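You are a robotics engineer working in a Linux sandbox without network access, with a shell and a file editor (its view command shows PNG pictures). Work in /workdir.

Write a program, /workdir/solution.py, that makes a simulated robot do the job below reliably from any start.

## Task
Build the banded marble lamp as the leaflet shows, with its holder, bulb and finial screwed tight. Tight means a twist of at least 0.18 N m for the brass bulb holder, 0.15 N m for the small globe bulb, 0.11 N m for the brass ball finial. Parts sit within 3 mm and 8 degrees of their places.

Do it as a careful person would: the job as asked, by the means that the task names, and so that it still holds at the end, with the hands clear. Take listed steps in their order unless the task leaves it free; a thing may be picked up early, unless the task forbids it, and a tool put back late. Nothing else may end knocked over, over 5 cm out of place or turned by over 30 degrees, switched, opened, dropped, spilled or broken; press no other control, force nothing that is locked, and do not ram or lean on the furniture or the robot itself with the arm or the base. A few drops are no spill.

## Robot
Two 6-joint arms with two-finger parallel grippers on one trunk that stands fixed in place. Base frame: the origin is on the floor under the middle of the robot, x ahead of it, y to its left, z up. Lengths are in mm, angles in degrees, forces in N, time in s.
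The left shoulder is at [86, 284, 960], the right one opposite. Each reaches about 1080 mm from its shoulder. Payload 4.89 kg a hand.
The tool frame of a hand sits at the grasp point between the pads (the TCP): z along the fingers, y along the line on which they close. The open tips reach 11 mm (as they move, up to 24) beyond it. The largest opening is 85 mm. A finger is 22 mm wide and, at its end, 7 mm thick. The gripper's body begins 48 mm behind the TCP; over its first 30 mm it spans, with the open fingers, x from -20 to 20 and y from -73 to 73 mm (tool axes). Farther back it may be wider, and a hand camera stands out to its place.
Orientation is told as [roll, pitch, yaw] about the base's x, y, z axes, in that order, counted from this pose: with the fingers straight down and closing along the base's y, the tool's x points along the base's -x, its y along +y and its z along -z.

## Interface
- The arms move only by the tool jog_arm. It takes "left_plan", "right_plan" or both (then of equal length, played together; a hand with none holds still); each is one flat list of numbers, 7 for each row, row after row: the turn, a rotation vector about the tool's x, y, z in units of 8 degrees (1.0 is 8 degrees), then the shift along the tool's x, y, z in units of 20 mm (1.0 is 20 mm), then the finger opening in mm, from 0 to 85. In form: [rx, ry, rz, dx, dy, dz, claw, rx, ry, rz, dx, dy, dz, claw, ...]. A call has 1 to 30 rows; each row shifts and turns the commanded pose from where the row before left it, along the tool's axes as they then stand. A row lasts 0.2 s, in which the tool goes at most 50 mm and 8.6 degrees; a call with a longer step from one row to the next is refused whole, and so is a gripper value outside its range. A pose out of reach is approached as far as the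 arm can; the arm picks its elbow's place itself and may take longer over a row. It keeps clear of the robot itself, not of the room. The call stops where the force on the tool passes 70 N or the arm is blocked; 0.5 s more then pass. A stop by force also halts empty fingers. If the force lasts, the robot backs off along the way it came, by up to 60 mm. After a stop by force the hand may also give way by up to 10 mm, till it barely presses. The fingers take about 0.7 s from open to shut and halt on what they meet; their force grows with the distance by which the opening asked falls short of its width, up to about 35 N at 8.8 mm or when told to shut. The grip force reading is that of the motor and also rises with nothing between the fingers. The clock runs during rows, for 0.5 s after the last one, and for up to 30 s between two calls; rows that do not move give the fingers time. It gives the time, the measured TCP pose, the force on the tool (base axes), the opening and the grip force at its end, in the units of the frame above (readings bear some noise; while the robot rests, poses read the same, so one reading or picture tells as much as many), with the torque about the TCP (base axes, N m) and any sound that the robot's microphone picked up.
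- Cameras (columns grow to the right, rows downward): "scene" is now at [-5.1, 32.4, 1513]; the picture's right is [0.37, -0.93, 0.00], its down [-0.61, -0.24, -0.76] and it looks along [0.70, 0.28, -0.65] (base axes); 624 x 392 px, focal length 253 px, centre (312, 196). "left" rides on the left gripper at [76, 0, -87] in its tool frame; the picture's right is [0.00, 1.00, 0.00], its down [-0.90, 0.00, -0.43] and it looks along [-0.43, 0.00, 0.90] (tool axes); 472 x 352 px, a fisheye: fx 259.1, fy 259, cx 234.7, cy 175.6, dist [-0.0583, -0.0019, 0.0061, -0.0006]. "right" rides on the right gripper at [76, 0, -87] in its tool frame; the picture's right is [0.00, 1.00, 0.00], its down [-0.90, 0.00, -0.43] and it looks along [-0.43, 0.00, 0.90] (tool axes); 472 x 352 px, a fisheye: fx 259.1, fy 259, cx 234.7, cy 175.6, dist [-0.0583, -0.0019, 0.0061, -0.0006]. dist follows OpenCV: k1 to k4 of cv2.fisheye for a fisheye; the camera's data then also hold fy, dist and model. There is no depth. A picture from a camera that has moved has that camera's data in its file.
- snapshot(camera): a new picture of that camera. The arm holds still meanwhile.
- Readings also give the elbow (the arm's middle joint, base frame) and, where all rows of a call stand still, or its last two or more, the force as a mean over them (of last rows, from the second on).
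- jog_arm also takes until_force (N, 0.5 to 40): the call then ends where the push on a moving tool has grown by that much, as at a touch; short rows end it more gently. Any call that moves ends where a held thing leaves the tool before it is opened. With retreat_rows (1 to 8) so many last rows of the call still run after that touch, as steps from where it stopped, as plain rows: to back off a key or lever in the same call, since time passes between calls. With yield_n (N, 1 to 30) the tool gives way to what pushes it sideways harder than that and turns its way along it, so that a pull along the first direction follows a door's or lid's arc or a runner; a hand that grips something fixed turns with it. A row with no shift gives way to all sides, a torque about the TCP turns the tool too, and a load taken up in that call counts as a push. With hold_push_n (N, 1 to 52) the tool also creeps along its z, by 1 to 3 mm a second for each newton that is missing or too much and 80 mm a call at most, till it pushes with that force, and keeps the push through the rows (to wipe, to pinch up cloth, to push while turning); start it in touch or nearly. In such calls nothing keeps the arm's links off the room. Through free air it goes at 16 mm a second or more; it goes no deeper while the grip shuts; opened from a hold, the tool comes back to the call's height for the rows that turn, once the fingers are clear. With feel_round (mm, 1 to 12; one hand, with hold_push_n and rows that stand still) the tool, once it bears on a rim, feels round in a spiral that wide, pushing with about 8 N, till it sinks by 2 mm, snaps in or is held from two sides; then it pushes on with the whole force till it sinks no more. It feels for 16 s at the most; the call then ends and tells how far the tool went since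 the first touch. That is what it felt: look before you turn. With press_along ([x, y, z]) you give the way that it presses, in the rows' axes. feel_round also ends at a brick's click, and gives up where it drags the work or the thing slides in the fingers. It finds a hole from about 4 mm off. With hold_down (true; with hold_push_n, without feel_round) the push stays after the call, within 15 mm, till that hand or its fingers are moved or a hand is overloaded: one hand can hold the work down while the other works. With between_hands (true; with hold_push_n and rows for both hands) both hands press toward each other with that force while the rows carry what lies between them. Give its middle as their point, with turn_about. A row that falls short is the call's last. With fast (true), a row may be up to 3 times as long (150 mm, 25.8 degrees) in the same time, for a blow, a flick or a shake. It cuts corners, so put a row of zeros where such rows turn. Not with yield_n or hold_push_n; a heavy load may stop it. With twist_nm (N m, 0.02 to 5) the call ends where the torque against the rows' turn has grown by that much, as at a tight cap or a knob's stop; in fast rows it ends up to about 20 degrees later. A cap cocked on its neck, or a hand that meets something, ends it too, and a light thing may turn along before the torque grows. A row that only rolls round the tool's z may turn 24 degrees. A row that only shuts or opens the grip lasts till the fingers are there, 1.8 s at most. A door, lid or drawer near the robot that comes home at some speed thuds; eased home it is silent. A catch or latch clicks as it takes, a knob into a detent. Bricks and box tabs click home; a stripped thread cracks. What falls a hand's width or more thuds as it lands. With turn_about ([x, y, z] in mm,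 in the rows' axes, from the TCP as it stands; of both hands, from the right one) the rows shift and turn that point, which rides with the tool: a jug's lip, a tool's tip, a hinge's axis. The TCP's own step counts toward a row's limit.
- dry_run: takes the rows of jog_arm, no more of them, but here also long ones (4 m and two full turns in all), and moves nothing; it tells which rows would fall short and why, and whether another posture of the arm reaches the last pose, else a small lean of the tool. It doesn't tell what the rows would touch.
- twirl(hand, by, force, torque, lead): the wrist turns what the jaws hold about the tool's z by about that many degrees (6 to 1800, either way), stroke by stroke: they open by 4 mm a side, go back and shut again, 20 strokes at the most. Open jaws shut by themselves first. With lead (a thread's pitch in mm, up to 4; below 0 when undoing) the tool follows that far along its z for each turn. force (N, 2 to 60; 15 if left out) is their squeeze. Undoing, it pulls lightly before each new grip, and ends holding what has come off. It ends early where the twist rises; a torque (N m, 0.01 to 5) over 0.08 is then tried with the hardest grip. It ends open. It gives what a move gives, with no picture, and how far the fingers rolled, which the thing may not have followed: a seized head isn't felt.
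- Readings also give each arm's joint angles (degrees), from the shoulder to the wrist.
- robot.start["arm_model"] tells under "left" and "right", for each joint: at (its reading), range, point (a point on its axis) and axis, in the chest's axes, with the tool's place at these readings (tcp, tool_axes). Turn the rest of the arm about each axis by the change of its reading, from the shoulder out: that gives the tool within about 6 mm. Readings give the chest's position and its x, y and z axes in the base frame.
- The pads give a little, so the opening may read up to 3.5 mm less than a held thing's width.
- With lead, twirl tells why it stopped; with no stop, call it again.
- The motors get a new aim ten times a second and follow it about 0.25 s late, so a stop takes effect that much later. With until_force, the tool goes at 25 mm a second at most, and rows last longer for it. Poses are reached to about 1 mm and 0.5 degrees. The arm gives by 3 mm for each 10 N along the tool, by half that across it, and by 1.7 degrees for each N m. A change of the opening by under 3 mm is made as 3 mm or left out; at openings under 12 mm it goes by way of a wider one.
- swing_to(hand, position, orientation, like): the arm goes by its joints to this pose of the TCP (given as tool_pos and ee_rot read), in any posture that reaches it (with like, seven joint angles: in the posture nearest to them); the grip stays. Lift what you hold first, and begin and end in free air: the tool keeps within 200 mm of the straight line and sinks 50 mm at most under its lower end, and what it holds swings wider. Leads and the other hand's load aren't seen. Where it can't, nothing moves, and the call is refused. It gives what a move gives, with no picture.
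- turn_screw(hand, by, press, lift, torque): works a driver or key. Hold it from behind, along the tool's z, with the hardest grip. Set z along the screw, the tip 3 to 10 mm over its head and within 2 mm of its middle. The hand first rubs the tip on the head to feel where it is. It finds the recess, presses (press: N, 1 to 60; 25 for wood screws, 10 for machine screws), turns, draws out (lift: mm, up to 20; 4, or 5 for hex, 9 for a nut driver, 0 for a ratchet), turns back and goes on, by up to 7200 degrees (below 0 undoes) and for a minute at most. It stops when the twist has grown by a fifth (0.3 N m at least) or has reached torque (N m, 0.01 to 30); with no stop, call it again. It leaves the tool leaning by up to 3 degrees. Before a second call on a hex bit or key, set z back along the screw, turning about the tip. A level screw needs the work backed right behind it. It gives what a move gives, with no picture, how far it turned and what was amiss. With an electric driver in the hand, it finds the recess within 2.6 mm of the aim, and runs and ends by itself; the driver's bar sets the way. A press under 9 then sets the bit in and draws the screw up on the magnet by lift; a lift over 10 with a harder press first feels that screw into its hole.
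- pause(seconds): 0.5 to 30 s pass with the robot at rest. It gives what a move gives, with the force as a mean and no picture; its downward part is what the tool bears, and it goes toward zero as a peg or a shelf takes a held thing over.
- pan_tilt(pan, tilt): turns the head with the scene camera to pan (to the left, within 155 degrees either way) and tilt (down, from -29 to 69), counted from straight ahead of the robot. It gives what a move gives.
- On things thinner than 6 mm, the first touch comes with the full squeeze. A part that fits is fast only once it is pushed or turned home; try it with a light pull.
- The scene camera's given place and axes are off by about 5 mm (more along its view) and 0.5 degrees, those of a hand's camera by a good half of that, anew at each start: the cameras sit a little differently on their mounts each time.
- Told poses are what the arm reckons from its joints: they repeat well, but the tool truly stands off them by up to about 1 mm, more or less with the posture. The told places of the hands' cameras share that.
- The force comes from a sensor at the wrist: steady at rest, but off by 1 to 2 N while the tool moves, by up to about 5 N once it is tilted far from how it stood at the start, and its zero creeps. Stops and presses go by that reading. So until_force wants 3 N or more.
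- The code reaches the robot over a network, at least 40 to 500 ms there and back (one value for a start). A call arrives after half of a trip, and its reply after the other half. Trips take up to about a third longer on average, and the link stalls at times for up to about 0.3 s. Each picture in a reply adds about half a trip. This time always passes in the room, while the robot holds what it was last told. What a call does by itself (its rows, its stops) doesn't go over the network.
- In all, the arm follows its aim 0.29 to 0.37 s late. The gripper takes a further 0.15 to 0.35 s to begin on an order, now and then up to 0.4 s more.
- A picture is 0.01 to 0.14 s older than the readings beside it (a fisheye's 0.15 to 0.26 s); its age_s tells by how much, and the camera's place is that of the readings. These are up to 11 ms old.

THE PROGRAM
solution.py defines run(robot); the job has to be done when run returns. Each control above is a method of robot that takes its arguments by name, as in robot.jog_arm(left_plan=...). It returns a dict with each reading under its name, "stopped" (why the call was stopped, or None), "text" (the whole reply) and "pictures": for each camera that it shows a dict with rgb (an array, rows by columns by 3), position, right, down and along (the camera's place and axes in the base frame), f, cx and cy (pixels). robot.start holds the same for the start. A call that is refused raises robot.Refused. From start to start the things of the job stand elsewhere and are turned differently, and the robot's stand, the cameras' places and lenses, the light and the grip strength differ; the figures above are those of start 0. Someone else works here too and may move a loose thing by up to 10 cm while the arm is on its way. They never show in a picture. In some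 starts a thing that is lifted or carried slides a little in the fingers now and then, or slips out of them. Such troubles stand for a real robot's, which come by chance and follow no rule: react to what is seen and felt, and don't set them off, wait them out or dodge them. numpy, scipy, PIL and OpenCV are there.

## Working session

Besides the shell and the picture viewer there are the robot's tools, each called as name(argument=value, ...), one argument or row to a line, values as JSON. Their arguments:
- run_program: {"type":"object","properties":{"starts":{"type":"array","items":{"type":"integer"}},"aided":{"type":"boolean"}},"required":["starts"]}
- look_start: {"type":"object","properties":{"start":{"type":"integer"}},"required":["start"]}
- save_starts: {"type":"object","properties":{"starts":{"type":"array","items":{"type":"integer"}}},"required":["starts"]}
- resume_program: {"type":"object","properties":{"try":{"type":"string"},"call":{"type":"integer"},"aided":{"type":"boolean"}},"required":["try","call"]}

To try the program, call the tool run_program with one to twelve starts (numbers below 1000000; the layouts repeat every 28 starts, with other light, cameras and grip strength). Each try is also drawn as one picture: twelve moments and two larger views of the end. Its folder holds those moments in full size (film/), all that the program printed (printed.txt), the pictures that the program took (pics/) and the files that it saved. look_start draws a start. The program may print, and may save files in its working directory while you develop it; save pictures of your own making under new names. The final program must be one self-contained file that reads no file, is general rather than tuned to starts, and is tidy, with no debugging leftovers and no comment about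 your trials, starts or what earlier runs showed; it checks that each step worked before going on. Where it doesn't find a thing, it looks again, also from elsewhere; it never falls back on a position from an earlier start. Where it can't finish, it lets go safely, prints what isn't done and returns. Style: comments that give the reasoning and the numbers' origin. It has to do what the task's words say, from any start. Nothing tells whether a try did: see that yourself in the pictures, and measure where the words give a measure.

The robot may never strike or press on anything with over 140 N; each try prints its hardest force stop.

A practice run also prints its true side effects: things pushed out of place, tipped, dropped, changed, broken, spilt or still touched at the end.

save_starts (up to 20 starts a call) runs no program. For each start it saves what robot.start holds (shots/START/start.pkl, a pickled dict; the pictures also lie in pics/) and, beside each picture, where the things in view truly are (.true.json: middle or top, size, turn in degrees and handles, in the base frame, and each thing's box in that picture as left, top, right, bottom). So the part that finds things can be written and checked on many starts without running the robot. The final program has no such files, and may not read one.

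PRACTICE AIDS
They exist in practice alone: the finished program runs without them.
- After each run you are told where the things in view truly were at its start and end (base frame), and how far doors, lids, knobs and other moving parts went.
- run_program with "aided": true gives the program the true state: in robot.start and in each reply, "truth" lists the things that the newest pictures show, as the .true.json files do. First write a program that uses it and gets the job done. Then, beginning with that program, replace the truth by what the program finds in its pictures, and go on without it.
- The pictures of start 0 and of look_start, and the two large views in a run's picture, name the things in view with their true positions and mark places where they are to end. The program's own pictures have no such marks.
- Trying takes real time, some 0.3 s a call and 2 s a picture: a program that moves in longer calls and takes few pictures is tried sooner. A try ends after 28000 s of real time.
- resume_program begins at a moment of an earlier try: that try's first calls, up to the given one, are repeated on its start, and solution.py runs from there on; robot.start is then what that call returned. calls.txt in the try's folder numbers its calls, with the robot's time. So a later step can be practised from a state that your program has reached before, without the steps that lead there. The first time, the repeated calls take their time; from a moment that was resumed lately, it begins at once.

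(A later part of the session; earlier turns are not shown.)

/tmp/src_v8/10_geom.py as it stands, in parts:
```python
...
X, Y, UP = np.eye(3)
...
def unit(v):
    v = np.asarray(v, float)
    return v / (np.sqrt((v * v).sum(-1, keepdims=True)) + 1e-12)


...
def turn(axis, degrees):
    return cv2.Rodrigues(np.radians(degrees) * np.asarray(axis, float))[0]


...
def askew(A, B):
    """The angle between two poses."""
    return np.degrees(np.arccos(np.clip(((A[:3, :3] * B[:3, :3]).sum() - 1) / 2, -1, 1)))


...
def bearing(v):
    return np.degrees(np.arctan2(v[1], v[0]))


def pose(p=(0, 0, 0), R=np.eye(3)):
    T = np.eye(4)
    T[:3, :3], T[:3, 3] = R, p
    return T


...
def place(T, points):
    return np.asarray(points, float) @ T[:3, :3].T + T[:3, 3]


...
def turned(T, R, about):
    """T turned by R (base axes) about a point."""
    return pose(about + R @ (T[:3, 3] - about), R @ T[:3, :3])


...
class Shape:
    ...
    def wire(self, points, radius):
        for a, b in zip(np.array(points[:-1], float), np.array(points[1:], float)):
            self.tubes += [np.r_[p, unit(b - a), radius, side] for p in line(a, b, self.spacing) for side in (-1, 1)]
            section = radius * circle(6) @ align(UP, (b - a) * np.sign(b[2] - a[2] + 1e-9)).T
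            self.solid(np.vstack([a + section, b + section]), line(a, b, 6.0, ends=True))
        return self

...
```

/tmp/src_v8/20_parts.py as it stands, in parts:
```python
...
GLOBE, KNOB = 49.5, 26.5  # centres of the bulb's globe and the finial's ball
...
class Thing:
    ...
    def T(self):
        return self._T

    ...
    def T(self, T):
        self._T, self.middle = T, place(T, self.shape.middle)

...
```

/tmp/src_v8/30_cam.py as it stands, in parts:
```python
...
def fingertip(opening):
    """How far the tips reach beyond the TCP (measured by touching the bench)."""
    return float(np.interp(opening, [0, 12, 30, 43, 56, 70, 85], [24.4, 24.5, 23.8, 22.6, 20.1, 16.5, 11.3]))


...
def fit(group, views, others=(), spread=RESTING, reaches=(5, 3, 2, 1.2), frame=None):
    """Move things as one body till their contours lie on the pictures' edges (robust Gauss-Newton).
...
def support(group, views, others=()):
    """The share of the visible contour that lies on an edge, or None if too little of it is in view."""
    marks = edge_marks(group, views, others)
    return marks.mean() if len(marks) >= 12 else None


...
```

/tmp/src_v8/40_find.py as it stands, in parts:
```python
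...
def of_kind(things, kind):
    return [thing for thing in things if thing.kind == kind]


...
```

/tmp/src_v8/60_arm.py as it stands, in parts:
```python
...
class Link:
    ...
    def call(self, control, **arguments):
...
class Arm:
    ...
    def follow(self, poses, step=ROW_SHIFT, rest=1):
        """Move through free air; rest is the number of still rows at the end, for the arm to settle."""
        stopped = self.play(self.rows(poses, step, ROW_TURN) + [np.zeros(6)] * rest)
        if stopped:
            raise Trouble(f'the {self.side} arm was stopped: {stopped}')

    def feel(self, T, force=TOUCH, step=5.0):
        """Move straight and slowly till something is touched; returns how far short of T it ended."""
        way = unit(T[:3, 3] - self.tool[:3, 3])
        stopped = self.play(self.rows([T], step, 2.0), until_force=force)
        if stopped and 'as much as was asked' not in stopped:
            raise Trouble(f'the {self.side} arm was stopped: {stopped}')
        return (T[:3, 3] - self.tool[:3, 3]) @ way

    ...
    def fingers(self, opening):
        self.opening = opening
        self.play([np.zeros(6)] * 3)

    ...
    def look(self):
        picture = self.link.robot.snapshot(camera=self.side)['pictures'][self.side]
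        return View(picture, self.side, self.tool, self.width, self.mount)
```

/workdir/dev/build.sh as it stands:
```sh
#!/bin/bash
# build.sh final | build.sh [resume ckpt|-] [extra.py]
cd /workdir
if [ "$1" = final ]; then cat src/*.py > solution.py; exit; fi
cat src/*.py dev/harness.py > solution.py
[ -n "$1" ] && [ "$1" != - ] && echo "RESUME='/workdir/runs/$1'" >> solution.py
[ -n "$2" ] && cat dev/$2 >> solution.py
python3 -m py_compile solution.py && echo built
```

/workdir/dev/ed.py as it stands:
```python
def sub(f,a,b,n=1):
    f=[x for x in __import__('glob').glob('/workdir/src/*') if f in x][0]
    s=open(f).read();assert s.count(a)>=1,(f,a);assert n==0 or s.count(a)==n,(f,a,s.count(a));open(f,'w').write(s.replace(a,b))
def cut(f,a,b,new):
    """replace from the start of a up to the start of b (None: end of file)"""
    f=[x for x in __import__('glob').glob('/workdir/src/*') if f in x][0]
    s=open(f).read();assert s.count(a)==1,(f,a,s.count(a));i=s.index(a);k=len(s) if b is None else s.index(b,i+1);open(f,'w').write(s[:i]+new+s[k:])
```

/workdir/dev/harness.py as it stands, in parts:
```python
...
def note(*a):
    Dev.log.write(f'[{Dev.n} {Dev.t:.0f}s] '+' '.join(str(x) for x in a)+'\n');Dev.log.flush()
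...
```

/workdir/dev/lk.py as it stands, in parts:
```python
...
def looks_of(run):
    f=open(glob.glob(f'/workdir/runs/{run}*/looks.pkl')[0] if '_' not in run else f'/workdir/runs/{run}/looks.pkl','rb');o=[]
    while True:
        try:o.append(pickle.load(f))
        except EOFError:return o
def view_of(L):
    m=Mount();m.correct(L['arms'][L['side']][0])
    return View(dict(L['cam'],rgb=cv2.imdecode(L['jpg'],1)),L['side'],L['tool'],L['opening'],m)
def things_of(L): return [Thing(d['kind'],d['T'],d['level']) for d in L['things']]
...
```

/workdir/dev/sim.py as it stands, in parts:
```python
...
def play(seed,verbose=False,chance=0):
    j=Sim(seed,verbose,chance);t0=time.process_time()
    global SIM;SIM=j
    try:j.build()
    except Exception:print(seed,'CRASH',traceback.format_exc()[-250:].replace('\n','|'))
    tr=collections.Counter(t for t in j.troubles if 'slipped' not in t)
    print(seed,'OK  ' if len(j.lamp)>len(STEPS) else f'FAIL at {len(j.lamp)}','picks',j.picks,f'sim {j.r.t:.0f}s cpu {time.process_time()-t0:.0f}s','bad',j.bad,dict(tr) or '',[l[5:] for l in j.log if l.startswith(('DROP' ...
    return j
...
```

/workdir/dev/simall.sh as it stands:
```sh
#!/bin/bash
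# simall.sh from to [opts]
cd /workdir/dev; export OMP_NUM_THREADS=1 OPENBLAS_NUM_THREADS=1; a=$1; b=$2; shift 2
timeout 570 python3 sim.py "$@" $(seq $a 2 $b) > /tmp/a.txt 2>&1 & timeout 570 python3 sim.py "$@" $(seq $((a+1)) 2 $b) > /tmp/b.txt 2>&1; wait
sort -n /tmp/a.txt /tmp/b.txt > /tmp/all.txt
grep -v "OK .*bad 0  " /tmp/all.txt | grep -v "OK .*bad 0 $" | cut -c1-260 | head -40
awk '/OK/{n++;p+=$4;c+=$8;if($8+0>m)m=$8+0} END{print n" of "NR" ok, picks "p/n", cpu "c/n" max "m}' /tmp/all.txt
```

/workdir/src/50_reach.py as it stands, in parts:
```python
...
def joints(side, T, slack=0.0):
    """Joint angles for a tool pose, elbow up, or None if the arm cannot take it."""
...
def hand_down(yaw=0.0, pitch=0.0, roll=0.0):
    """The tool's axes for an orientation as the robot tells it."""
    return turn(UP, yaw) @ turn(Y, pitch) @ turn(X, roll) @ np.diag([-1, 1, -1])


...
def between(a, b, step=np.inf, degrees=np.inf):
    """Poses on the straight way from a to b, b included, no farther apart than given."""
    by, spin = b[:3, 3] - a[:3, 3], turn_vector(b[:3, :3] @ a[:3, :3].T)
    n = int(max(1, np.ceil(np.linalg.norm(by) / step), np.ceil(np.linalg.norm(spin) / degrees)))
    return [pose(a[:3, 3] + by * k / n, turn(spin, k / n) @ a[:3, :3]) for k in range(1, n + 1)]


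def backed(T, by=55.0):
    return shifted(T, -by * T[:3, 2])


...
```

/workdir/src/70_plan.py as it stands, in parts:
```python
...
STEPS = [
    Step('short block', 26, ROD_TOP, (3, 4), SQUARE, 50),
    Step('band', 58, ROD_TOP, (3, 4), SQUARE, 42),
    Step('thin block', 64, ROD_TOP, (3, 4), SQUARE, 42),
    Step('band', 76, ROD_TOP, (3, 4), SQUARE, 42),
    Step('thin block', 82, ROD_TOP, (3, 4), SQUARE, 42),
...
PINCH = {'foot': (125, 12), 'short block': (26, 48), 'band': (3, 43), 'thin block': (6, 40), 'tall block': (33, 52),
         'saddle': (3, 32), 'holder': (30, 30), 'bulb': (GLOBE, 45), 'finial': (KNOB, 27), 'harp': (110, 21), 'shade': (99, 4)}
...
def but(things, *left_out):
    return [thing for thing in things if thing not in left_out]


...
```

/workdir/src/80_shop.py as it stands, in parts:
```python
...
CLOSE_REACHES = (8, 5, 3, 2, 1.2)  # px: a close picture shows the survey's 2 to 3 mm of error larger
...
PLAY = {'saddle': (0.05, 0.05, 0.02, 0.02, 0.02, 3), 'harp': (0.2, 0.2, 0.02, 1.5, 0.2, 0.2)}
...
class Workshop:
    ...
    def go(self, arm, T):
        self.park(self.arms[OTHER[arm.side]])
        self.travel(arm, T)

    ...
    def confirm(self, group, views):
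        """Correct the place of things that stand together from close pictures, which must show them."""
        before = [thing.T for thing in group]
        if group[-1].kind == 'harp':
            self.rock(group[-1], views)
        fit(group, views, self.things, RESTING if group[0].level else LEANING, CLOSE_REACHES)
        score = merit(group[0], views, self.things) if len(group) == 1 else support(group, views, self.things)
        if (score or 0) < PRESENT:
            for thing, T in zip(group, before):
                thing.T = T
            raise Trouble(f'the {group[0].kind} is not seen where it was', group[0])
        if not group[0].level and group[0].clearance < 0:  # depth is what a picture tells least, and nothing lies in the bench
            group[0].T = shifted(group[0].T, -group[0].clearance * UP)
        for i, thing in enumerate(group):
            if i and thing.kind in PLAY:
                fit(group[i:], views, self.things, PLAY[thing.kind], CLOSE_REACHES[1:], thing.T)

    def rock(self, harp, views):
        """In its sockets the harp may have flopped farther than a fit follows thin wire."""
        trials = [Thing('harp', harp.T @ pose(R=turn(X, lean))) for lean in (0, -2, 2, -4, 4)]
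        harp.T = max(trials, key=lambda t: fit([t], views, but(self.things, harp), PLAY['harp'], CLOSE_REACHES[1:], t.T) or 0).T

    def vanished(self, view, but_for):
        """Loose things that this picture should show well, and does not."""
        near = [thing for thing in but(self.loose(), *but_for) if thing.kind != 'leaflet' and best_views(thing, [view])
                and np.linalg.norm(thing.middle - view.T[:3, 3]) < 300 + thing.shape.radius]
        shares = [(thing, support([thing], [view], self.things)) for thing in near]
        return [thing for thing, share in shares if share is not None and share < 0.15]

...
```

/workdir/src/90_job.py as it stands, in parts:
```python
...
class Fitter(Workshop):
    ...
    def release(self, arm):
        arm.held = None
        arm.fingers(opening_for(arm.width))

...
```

```bash
cd /workdir/runs; for s in 108 101; do sed -n '/PLUMB /,$p' 032_start$s/log.txt | cut -c1-190 | head -28; done; cat /workdir/dev/lk.py
```

```text
[405 1382s] PLUMB [-2.4  0.1]
[406 1388s]     jog_a l 13  [827.5, 203.7, 1103.4] [0.0, 0.0, -90.4] F [0.3, -0.8, 0.4] T [0.13, 0.06, 0.03] w 38.8  
[407 1391s]     jog_a l 10 {'until_force': 5.0} [827.5, 203.6, 1058.4] [0.0, 0.0, -90.4] F [0.7, -0.2, 0.4] T [0.04, 0.13, 0.03] w 38.8  
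[408 1392s]     jog_a l 2 {'until_force': 5.0} [827.7, 203.7, 1049.2] [0.0, 0.0, -90.4] F [0.9, -0.5, -0.3] T [0.08, 0.14, 0.04] w 38.8  
[409 1394s]     jog_a l 3  [827.7, 203.7, 1049.4] [0.0, 0.0, -90.4] F [0.8, -0.7, 0.6] T [0.09, 0.17, 0.04] w 26.2  
[410 1396s]     jog_a l 3  [827.7, 203.7, 1049.4] [0.0, 0.0, -90.4] F [0.7, -0.5, 0.0] T [0.08, 0.14, 0.04] w 39.9  
[411 1398s]     jog_a l 6  [827.1, 204.5, 1103.3] [0.0, 0.0, -90.4] F [0.3, -0.4, -0.8] T [0.06, 0.08, 0.0] w 39.9  
[412 1398s]     look
[412 1398s]   confirm foot 14 moved [-0.6  0.3  0. ] [ 0.   0.  -0.1] sup 0.53  
[413 1402s]     jog_a l 5  [827.3, 204.3, 1104.3] [0.0, 0.0, -90.4] F [0.4, -0.2, -0.7] T [0.04, 0.1, 0.0] w 39.9  
[414 1405s]     jog_a l 10 {'until_force': 5.0} [826.8, 204.2, 1057.7] [-0.1, 0.0, -90.4] F [0.7, 0.0, 0.7] T [0.01, 0.13, 0.03] w 39.9  
[415 1406s]     jog_a l 2 {'until_force': 5.0} [826.9, 204.2, 1048.9] [-0.1, 0.0, -89.9] F [0.1, -0.1, 0.8] T [0.03, 0.05, 0.04] w 39.9  
[416 1408s]     jog_a l 3  [827.0, 204.2, 1049.1] [-0.1, 0.0, -89.9] F [0.2, -0.4, 1.1] T [0.07, 0.07, 0.03] w 26.2  
[417 1410s]     jog_a l 3  [826.9, 204.2, 1049.1] [-0.1, 0.0, -89.9] F [0.3, -0.3, 0.8] T [0.05, 0.08, 0.03] w 39.9  
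[418 1412s]     jog_a l 6  [827.2, 204.1, 1104.1] [0.0, 0.0, -90.4] F [0.5, -0.9, -0.4] T [0.14, 0.09, 0.0] w 39.9  
[419 1412s]     look
[419 1412s]   confirm foot 14 moved [-0.3  0.4  0. ] [ 0.  0. -0.] sup 0.54  
[420 1415s]     jog_a l 5  [826.0, 204.8, 1103.6] [0.0, 0.0, -89.9] F [0.1, -1.0, -0.1] T [0.16, 0.04, 0.02] w 39.9  
[421 1418s]     jog_a l 10 {'until_force': 5.0} [827.0, 205.0, 1057.8] [0.0, 0.0, -89.9] F [0.6, -0.2, 0.5] T [0.04, 0.11, 0.03] w 39.9  
[422 1419s]     jog_a l 2 {'until_force': 5.0} [826.9, 204.9, 1048.9] [0.0, 0.0, -89.9] F [0.4, -0.2, 0.2] T [0.04, 0.08, 0.04] w 39.9  
[423 1421s]     jog_a l 3  [826.9, 204.9, 1049.1] [0.0, 0.0, -89.9] F [0.8, -0.2, 0.8] T [0.05, 0.12, 0.03] w 26.2  
[424 1423s]     jog_a l 3  [826.9, 204.9, 1049.1] [0.0, 0.0, -89.9] F [0.5, -0.3, 0.4] T [0.05, 0.1, 0.04] w 39.9  
[425 1425s]     jog_a l 6  [826.2, 204.2, 1103.2] [0.0, 0.0, -89.9] F [0.7, -0.8, 0.1] T [0.13, 0.13, 0.0] w 39.9  
[426 1425s]     look
[426 1425s]   confirm foot 14 moved [-0.2 -0.4  0. ] [ 0.   0.  -0.3] sup 0.52  
[426 1425s] PLUMBED [-2.   0.1]
[426 1425s] CKPT 14  cpu 79
[427 1431s]     jog_a l 18  [499.6, 499.5, 1099.1] [-0.3, -0.1, -0.2] F [0.4, -0.4, 0.0] T [0.09, 0.08, 0.01] w 39.9  
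[457 1469s] PLUMB [ 0.6 -0.7]
[458 1473s]     jog_a l 8  [741.1, 47.2, 1104.3] [0.3, -0.1, -2.3] F [-0.5, 0.0, 0.2] T [0.0, -0.09, -0.01] w 39.2  
[459 1476s]     jog_a l 10 {'until_force': 5.0} [741.3, 46.8, 1058.5] [-0.3, 0.2, -2.3] F [0.3, -0.5, 0.4] T [0.05, 0.03, 0.01] w 39.2  
[460 1477s]     jog_a l 2 {'until_force': 5.0} [741.1, 47.5, 1048.8] [-0.1, -0.2, -2.3] F [-0.2, 0.0, 0.4] T [0.01, -0.04, 0.0] w 39.2  
[461 1479s]     jog_a l 3  [741.2, 47.6, 1048.9] [-0.1, -0.2, -2.3] F [0.0, 0.2, 1.0] T [-0.01, -0.03, 0.0] w 26.9  
[462 1481s]     jog_a l 3  [741.2, 47.6, 1048.9] [-0.1, -0.2, -2.3] F [-0.2, 0.0, 0.6] T [0.0, -0.05, -0.01] w 41.2  
[463 1483s]     jog_a l 6  [741.8, 46.9, 1103.8] [0.2, 0.3, -2.3] F [0.0, -0.3, -0.3] T [0.03, -0.02, -0.02] w 41.2  
[464 1483s]     look
[464 1483s]   confirm foot 14 moved [ 0.7  0.2 -0. ] [0.  0.  0.8] sup 0.73  
[465 1486s]     jog_a l 5  [742.9, 47.3, 1103.9] [-0.2, -0.3, -1.8] F [-0.6, -0.2, -0.2] T [0.03, -0.11, -0.01] w 41.2  
[466 1489s]     jog_a l 10 {'until_force': 5.0} [741.7, 47.5, 1057.9] [0.0, 0.1, -1.5] F [0.2, -0.9, 0.6] T [0.13, 0.0, 0.0] w 41.2  
[467 1490s]     jog_a l 2 {'until_force': 5.0} [741.8, 47.6, 1049.1] [0.0, 0.1, -1.5] F [-0.1, -0.1, 0.3] T [0.01, -0.03, 0.01] w 41.2  
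[468 1492s]     jog_a l 3  [741.8, 47.6, 1049.3] [0.0, 0.0, -1.5] F [-0.2, -0.4, 0.8] T [0.03, -0.06, 0.01] w 26.9  
[469 1494s]     jog_a l 3  [741.8, 47.6, 1049.3] [0.0, 0.0, -1.5] F [-0.1, 0.0, 0.6] T [-0.01, -0.02, 0.01] w 41.2  
[470 1496s]     jog_a l 6  [742.6, 47.2, 1103.6] [0.0, 0.0, -1.5] F [0.2, -0.6, 0.1] T [0.06, 0.01, -0.02] w 41.2  
[471 1496s]     look
[471 1496s]   confirm foot 14 moved [ 0.2 -0.3 -0. ] [0. 0. 0.] sup 0.72  
[472 1499s]     jog_a l 5  [742.7, 47.3, 1103.7] [0.0, 0.0, -1.5] F [0.0, -0.3, -0.2] T [0.04, -0.01, -0.03] w 41.2  
[473 1502s]     jog_a l 10 {'until_force': 5.0} [742.6, 47.3, 1058.3] [0.0, 0.0, -1.5] F [-0.3, -0.4, 0.7] T [0.05, -0.05, 0.0] w 41.2  
[474 1503s]     jog_a l 2 {'until_force': 5.0} [742.5, 47.1, 1048.8] [0.0, 0.0, -1.5] F [0.1, -0.3, 0.5] T [0.04, 0.0, -0.01] w 41.2  
[475 1505s]     jog_a l 3  [742.5, 47.1, 1048.9] [0.0, 0.0, -1.5] F [-0.3, -0.3, 1.0] T [0.04, -0.06, 0.0] w 26.0  
[476 1507s]     jog_a l 3  [742.5, 47.0, 1048.9] [0.0, 0.0, -1.5] F [-0.2, 0.0, 0.8] T [-0.02, -0.04, 0.0] w 39.5  
[477 1509s]     jog_a l 6  [742.2, 47.3, 1103.8] [0.0, 0.0, -1.5] F [0.2, -0.5, -0.2] T [0.05, 0.02, -0.02] w 39.5  
[478 1509s]     look
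[478 1509s]   confirm foot 14 moved [-0.4  0.3  0. ] [0. 0. 0.] sup 0.73  
[478 1509s] PLUMBED [ 0.4 -2.5]
[478 1509s] CKPT 14  cpu 92
[479 1516s]     jog_a l 21  [502.4, 500.5, 1101.7] [0.2, -0.1, -0.1] F [0.5, -0.8, 0.3] T [0.11, 0.06, -0.01] w 39.5  
"""lk.py run n1 n2 ... [-k zoom] [-b kind:radius] [-raw]: overlays of logged looks"""
from dv import *
def looks_of(run):
    f=open(glob.glob(f'/workdir/runs/{run}*/looks.pkl')[0] if '_' not in run else f'/workdir/runs/{run}/looks.pkl','rb');o=[]
    while True:
        try:o.append(pickle.load(f))
        except EOFError:return o
def view_of(L):
    m=Mount();m.correct(L['arms'][L['side']][0])
    return View(dict(L['cam'],rgb=cv2.imdecode(L['jpg'],1)),L['side'],L['tool'],L['opening'],m)
def things_of(L): return [Thing(d['kind'],d['T'],d['level']) for d in L['things']]
if __name__=='__main__':
    a=sys.argv[1:];k=1;box=None;raw='-raw' in a;a=[x for x in a if x!='-raw'];cols=None
    if '-k' in a:i=a.index('-k');k=float(a[i+1]);del a[i:i+2]
    if '-c' in a:i=a.index('-c');cols=int(a[i+1]);del a[i:i+2]
    if '-b' in a:i=a.index('-b');box=a[i+1].split(':');del a[i:i+2]
    ims=[]
    for x in a:
        if '_' in x: LL={L['n']:L for L in looks_of(x)};r=x;continue
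        L=LL[int(x)];v=view_of(L);TH=things_of(L);b=None
        if box:
            c=place(v.tool,[0,0,15]) if box[0]=='tcp' else min([t.middle for t in TH if t.kind.startswith(box[0])],key=lambda p:np.linalg.norm(p-v.tool[:3,3]))
            b=(c,float(box[1]))
        ims.append(label(overlay(v,[] if raw else TH,k,b),f'{r[-7:]} {x}'))
    grid(ims,cols or max(1,min(len(ims),int(1900/ims[0].shape[1]))))
```

```bash
cd /workdir/dev; python3 lk.py 032_start108 405 426 -k 2
```

```text
(no output)
```

View /tmp/m.png

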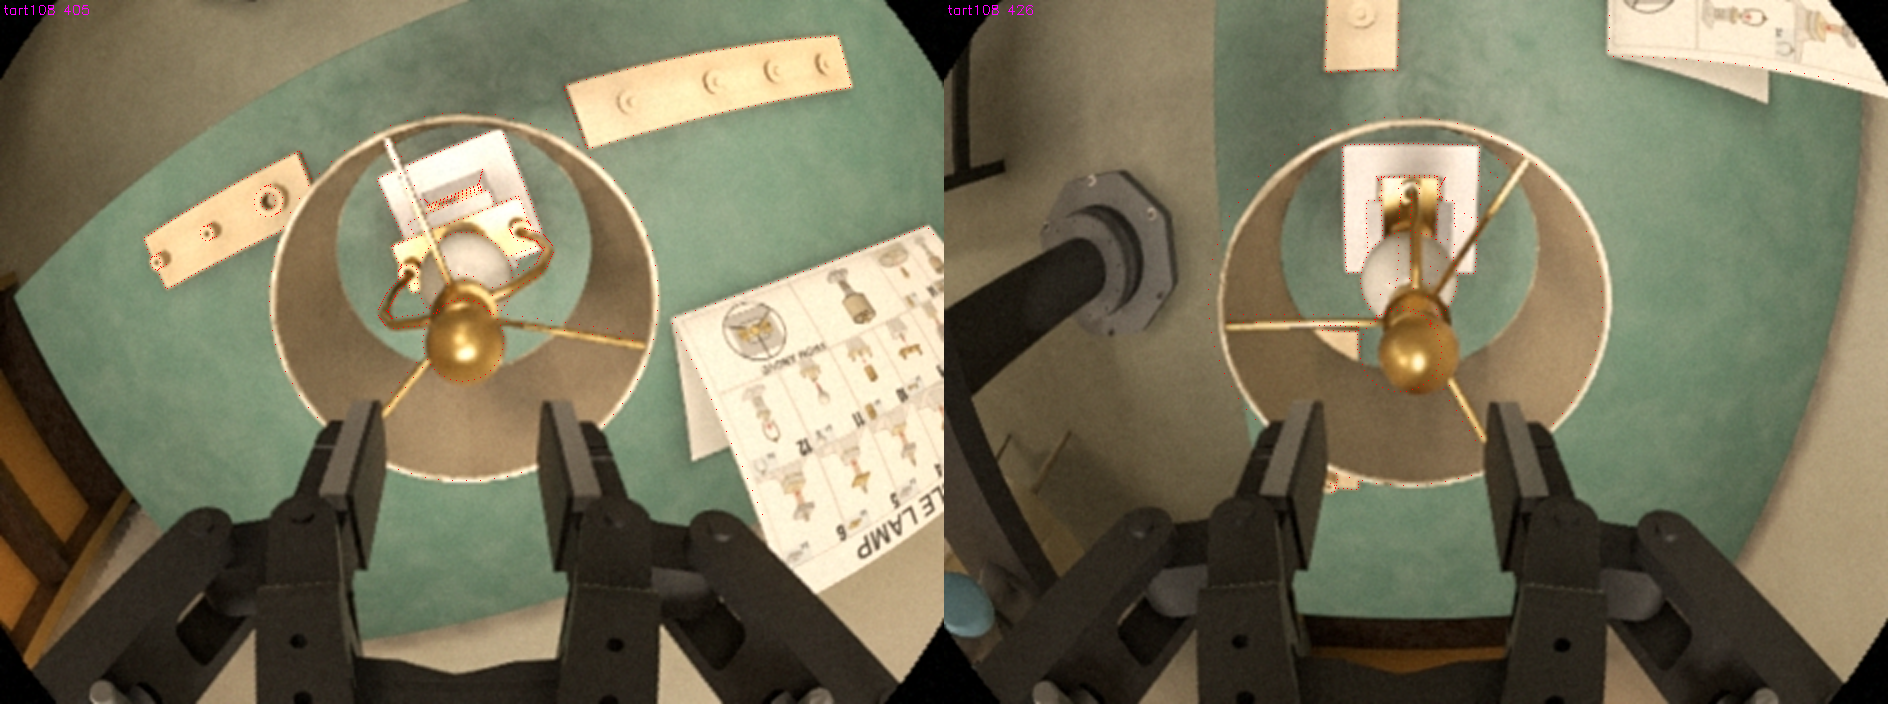

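```bash
cd /workdir; sed -n '/^def fit/,/^def calibrate/p' src/30_cam.py; sed -n '/^def support/,/^$/p' src/30_cam.py
```

```text
def fit(group, views, others=(), spread=RESTING, reaches=(5, 3, 2, 1.2), frame=None):
    """Move things as one body till their contours lie on the pictures' edges (robust Gauss-Newton).

    The spread holds along the axes and about the origin of frame; by default these are the
    base axes and the first thing's middle.
    """
    frame = pose(group[0].middle) if frame is None else frame
    axes = np.kron(np.eye(2), frame[:3, :3])
    prior, moved = axes @ np.diag(1 / np.square(spread, dtype=float)) @ axes.T, np.zeros(6)
    for reach in reaches:
        found = []
        for view, thing in itertools.product(views, group):
            points, tangents = view.contour(thing, others)
            if len(points):
                found.append((view, thing, place(inverse(thing.T), points), *view.edges(points, tangents, reach)))
        for _ in range(2):
            H, g, about = prior.copy(), -prior @ moved, frame[:3, 3] + moved[:3]
            for view, thing, local, targets, normals, strength in found:
                points = place(thing.T, local)
                miss, slopes = edge_equations(view, points, targets, normals)
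                rows = twist_rows(points, slopes, about)
                weight = strength / (1 + (2 * miss / reach) ** 2) ** 2
                H += (rows.T * weight) @ rows
                g += rows.T @ (weight * miss)
            step = np.linalg.solve(H, g)
            moved += step
            for thing in group:
                thing.T = shifted(turned(thing.T, turn(step[3:], 1), about), step[:3])
    return support(group, views, others)


def edge_marks(group, views, others=()):
    """For each visible contour sample, how well it lies on an edge (0 to 1)."""
    marks = [np.zeros(0)]
    for view, thing in itertools.product(views, group):
        points, tangents = view.contour(thing, others)
        if len(points):
            # The shapes are good to 0.8 mm, which close up is more than the pixel that the edges are good to.
            slack = np.clip(0.8 * view.focal[0] / np.linalg.norm(points - view.T[:3, 3], axis=1), 1, 2)
            targets, _, strength = view.edges(points, tangents, min(2, 1.5 * slack.mean()))
            marks.append(strength * np.exp(-0.5 * ((targets - view.project(points)) ** 2).sum(-1) / slack ** 2))
    return np.concatenate(marks)


def support(group, views, others=()):
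    """The share of the visible contour that lies on an edge, or None if too little of it is in view."""
    marks = edge_marks(group, views, others)
    return marks.mean() if len(marks) >= 12 else None


def pad_outline():
    """The front edges of the wide-open pads in the tool frame, where a true camera shows them."""
    near, far, inner, outer, tip = 10.0, -9.0, 42.1, 49.9, 9.5
    ends = [((near, inner + 1.5, tip), (near, outer - 0.5, tip)),
            ((near - 2, inner, tip), (far + 2, inner, tip)),
            ((far, inner, tip - 2), (far, inner, tip - 28)),
            ((near, outer, tip - 2), (near, outer, tip - 8))]
    samples = np.array([np.r_[p, unit(np.subtract(b, a))] for a, b in ends for p in line(a, b, 1.5)])
    samples = np.vstack([samples, samples * [1, -1, 1, 1, -1, 1]])
    return samples[:, :3], samples[:, 3:]


MOUNT_SPREAD = (3, 3, 3, 0.3, 0.3, 0.3, 0.4)


def calibrate(things, views, reaches=(5, 3, 2, 1.5)):
def support(group, views, others=()):
    """The share of the visible contour that lies on an edge, or None if too little of it is in view."""
    marks = edge_marks(group, views, others)
    return marks.mean() if len(marks) >= 12 else None
```

```bash
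cd /workdir; cp -r src /tmp/src_v8b; cat > /tmp/e1.py <<'EOF'
from ed import *
sub('80_shop.py', """        if group[-1].kind == 'harp':
            self.rock(group[-1], views)
""", """        for harp in of_kind(group, 'harp'):
            self.rock(group[group.index(harp):], views)
""")
cut('80_shop.py', "    def rock(self", "    def vanished(", '''    def rock(self, top, views):
        """In its sockets the harp, with what is on it, may have flopped farther than a fit follows thin wire."""
        pivot, others = top[0].T, but(self.things, *top)
        trials = [[Thing(part.kind, turned(part.T, turn(pivot[:3, 0], lean), pivot[:3, 3])) for part in top]
                  for lean in (0, -2, 2, -4, 4)]
        best = max(trials, key=lambda trial: fit(trial, views, others + trial, PLAY['harp'], CLOSE_REACHES[1:], pivot) or 0)
        for part, found in zip(top, best):
            part.T = found.T

''')
EOF
PYTHONPATH=/workdir/dev python3 /tmp/e1.py; cd dev; cat > t72.py <<'EOF'
from lk import *
import dv
np.set_printoptions(precision=1,suppress=True)
R=Workshop.rock
for run in sys.argv[1:]:
    for L in looks_of(run):
        if len(L['lamp'])>=13 and L['side'] and np.linalg.norm(L['tool'][:2,3]-L['things'][L['lamp'][0]]['T'][:2,3])<60:
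            out=[]
            for mode in (0,1):
                w=Workshop.__new__(Workshop);w.things=things_of(L);w.lamp=[w.things[i] for i in L['lamp']]
                Workshop.rock=R if mode else lambda *a:None
                v=view_of(L)
                try: w.confirm(w.lamp,[v])
                except Trouble: out.append('trouble');continue
                top=place(w.lamp[11].T,139*UP)
                out.append(f"{top[:2]} off {(top-w.lamp[0].T[:3,3])[:2]} sup {support(w.lamp,[v],w.things):.2f}")
            print(run[-3:],L['n'],len(L['lamp']),*out,sep=' | ')
EOF
python3 t72.py 032_start{98,99,101,103,108} 031_start{88,89,90,91,92}
```

```text
t98 | 334 | 13 | [694.   59.5] off [0.2 0.2] sup 0.69 | [693.9  59.5] off [-0.6 -0.2] sup 0.73
t98 | 343 | 14 | [693.9  59.2] off [-0.3 -0.2] sup 0.70 | [693.9  59.1] off [-0.4 -0.5] sup 0.70
t98 | 350 | 14 | [693.8  58.8] off [-0.9 -0.5] sup 0.73 | [693.8  58.8] off [-0.9 -0.7] sup 0.74
t99 | 397 | 13 | [693.3  57.4] off [ 0.5 -2.8] sup 0.73 | [692.9  57.5] off [-0.4 -2.5] sup 0.74
t99 | 406 | 14 | [692.6  57.5] off [-0.2 -2.9] sup 0.69 | [692.4  57.5] off [-0.4 -2.8] sup 0.70
t99 | 413 | 14 | [693.2  58.9] off [-0.3 -1.4] sup 0.60 | [692.4  60. ] off [-0.7  0. ] sup 0.71
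101 | 448 | 13 | [741.8  49. ] off [ 0.6 -0. ] sup 0.74 | [741.6  48.9] off [-0.2 -0.5] sup 0.73
101 | 457 | 14 | [742.2  46.5] off [ 0.6 -0.8] sup 0.67 | [742.6  46. ] off [ 1.1 -2.7] sup 0.72
101 | 464 | 14 | [742.9  45.9] off [ 0.6 -1.6] sup 0.73 | [743.   45.8] off [ 0.8 -2. ] sup 0.75
101 | 471 | 14 | [742.9  44.7] off [ 0.4 -2.5] sup 0.72 | [742.8  44.6] off [ 0.5 -3. ] sup 0.74
101 | 478 | 14 | [742.5  44.6] off [ 0.4 -2.9] sup 0.73 | [742.5  44.6] off [ 0.3 -3. ] sup 0.73
103 | 393 | 13 | [752.8 -26.1] off [ 0.  -3.3] sup 0.74 | [752.7 -25.9] off [-0.5 -2.9] sup 0.74
103 | 402 | 14 | [752.7 -23.9] off [ 0.1 -2.8] sup 0.66 | [752.9 -23.3] off [-0.2 -0.7] sup 0.70
103 | 409 | 14 | [752.5 -21.6] off [-0.3 -1.8] sup 0.52 | [752.4 -21.2] off [-0.4  0.4] sup 0.65
108 | 396 | 13 | [823.2 204.1] off [-3.1  0.1] sup 0.73 | [823.  204.1] off [-3.9  0.1] sup 0.73
108 | 405 | 14 | [824.6 204.2] off [-2.8  0.1] sup 0.70 | [824.8 204.2] off [-1.6  0.1] sup 0.71
108 | 412 | 14 | [824.4 204.4] off [-2.4  0. ] sup 0.53 | [829.3 204.5] off [2.4 0.3] sup 0.70
108 | 419 | 14 | [824. 205.] off [-2.4  0.2] sup 0.54 | [830.  204.5] off [ 3.5 -0. ] sup 0.72
108 | 426 | 14 | [824.  204.4] off [-2.3  0.1] sup 0.52 | [829.9 204.1] off [ 3.5 -0.5] sup 0.72
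t88 | 453 | 13 | [741.4 106.3] off [ 0.9 -1.4] sup 0.77 | [741.3 106.3] off [ 0.4 -1.2] sup 0.78
t88 | 462 | 14 | [742.2 106.3] off [ 0.6 -1. ] sup 0.69 | [742.2 106.4] off [ 0.8 -0.8] sup 0.68
t89 | 331 | 13 | [730.8   1.2] off [0.1 0.4] sup 0.74 | [730.5   1.1] off [-0.3  0.1] sup 0.74
t89 | 340 | 14 | [730.6   1.3] off [0.  0.3] sup 0.68 | [730.6   1.4] off [0.2 0.4] sup 0.68
t90 | 354 | 13 | [792.4 156.3] off [-0.4  0.9] sup 0.73 | [792.1 156.3] off [-0.9  1.3] sup 0.73
t90 | 363 | 14 | [793.1 154.6] off [-0.3  0.6] sup 0.67 | [793.2 154.4] off [ 0.1 -0.6] sup 0.67
t91 | 328 | 13 | [753.3 -19.2] off [-0.2  1.4] sup 0.76 | [752.5 -19.2] off [-1.2  1.7] sup 0.77
t91 | 337 | 14 | [753.5 -19.4] off [-0.1  1.4] sup 0.70 | [753.6 -19.3] off [-0.   1.4] sup 0.70
t92 | 329 | 13 | [731.   10.9] off [-0.  0.] sup 0.59 | [731.   10.3] off [ 0.1 -1.9] sup 0.68
t92 | 338 | 14 | [731.3  11.7] off [-0.1 -0.8] sup 0.69 | [731.4  11.9] off [ 0.1 -0. ] sup 0.67
```

```bash
cd /workdir; cat > dev/x_harp2.py <<'EOF'
START=int(os.getcwd().split('start')[-1].split('/')[0])
DROPS=[0]
def DROP(kind):
    if kind=='harp' and not DROPS[0]:
        DROPS[0]=1;return 1
    return 0
def _pinch(s,arm,aside,twist):
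    foot,harp,finial=s.lamp[0],of_kind(s.lamp,'harp')[0],s.lamp[-1]
    over=place(foot.T,(STEPS[-1].seat+KNOB+fingertip(PINCH['finial'][1])-10)*UP)+aside*unit(harp.T[:3,1]*[1,1,0])
    poses=[pose(over,hand_down(bearing(harp.T[:3,0])+yaw)) for yaw in (0,180)]
    T=min(poses,key=lambda T:askew(T,arm.tool)+180*(joints(arm.side,backed(T)) is None))
    s.go(arm,backed(T))
    if arm.feel(between(T,backed(T),10)[0])<3 and arm.feel(T)<3:
        arm.fingers(0)
        if twist: arm.play([np.r_[0,0,2.,0,0,0]]*5,twist_nm=0.08)
        s.release(arm)
    arm.follow([backed(T)],step=15,rest=2)
    return _off(s,arm)
def _off(s,arm):
    s.confirm(s.lamp,[arm.look()])
    return round(float((s.lamp[-1].T-s.lamp[0].T)[:3,3]@of_kind(s.lamp,'harp')[0].T[:3,1]*1),1)
def _exp(s,arm):
    note('EXP first',_off(s,arm))
    for rep in range(4):
        twist=(rep+START)%2
        a=_pinch(s,arm,3.0*(1 if rep<2 else -1),0);b=_pinch(s,arm,0,twist)
        s.link.call('pause',seconds=8);note('EXP twist',twist,'flopped',a,'after',b,'later',_off(s,arm))
Fitter.plumb=_exp
EOF
dev/build.sh - x_harp2.py; cd dev; ./simall.sh 0 27; python3 unused.py
```

```text
built
28 of 28 ok, picks 18.3929, cpu 26.4643 max 39
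unused def run
2504 lines; >120: 38 >130: 0 >135 0 130
```

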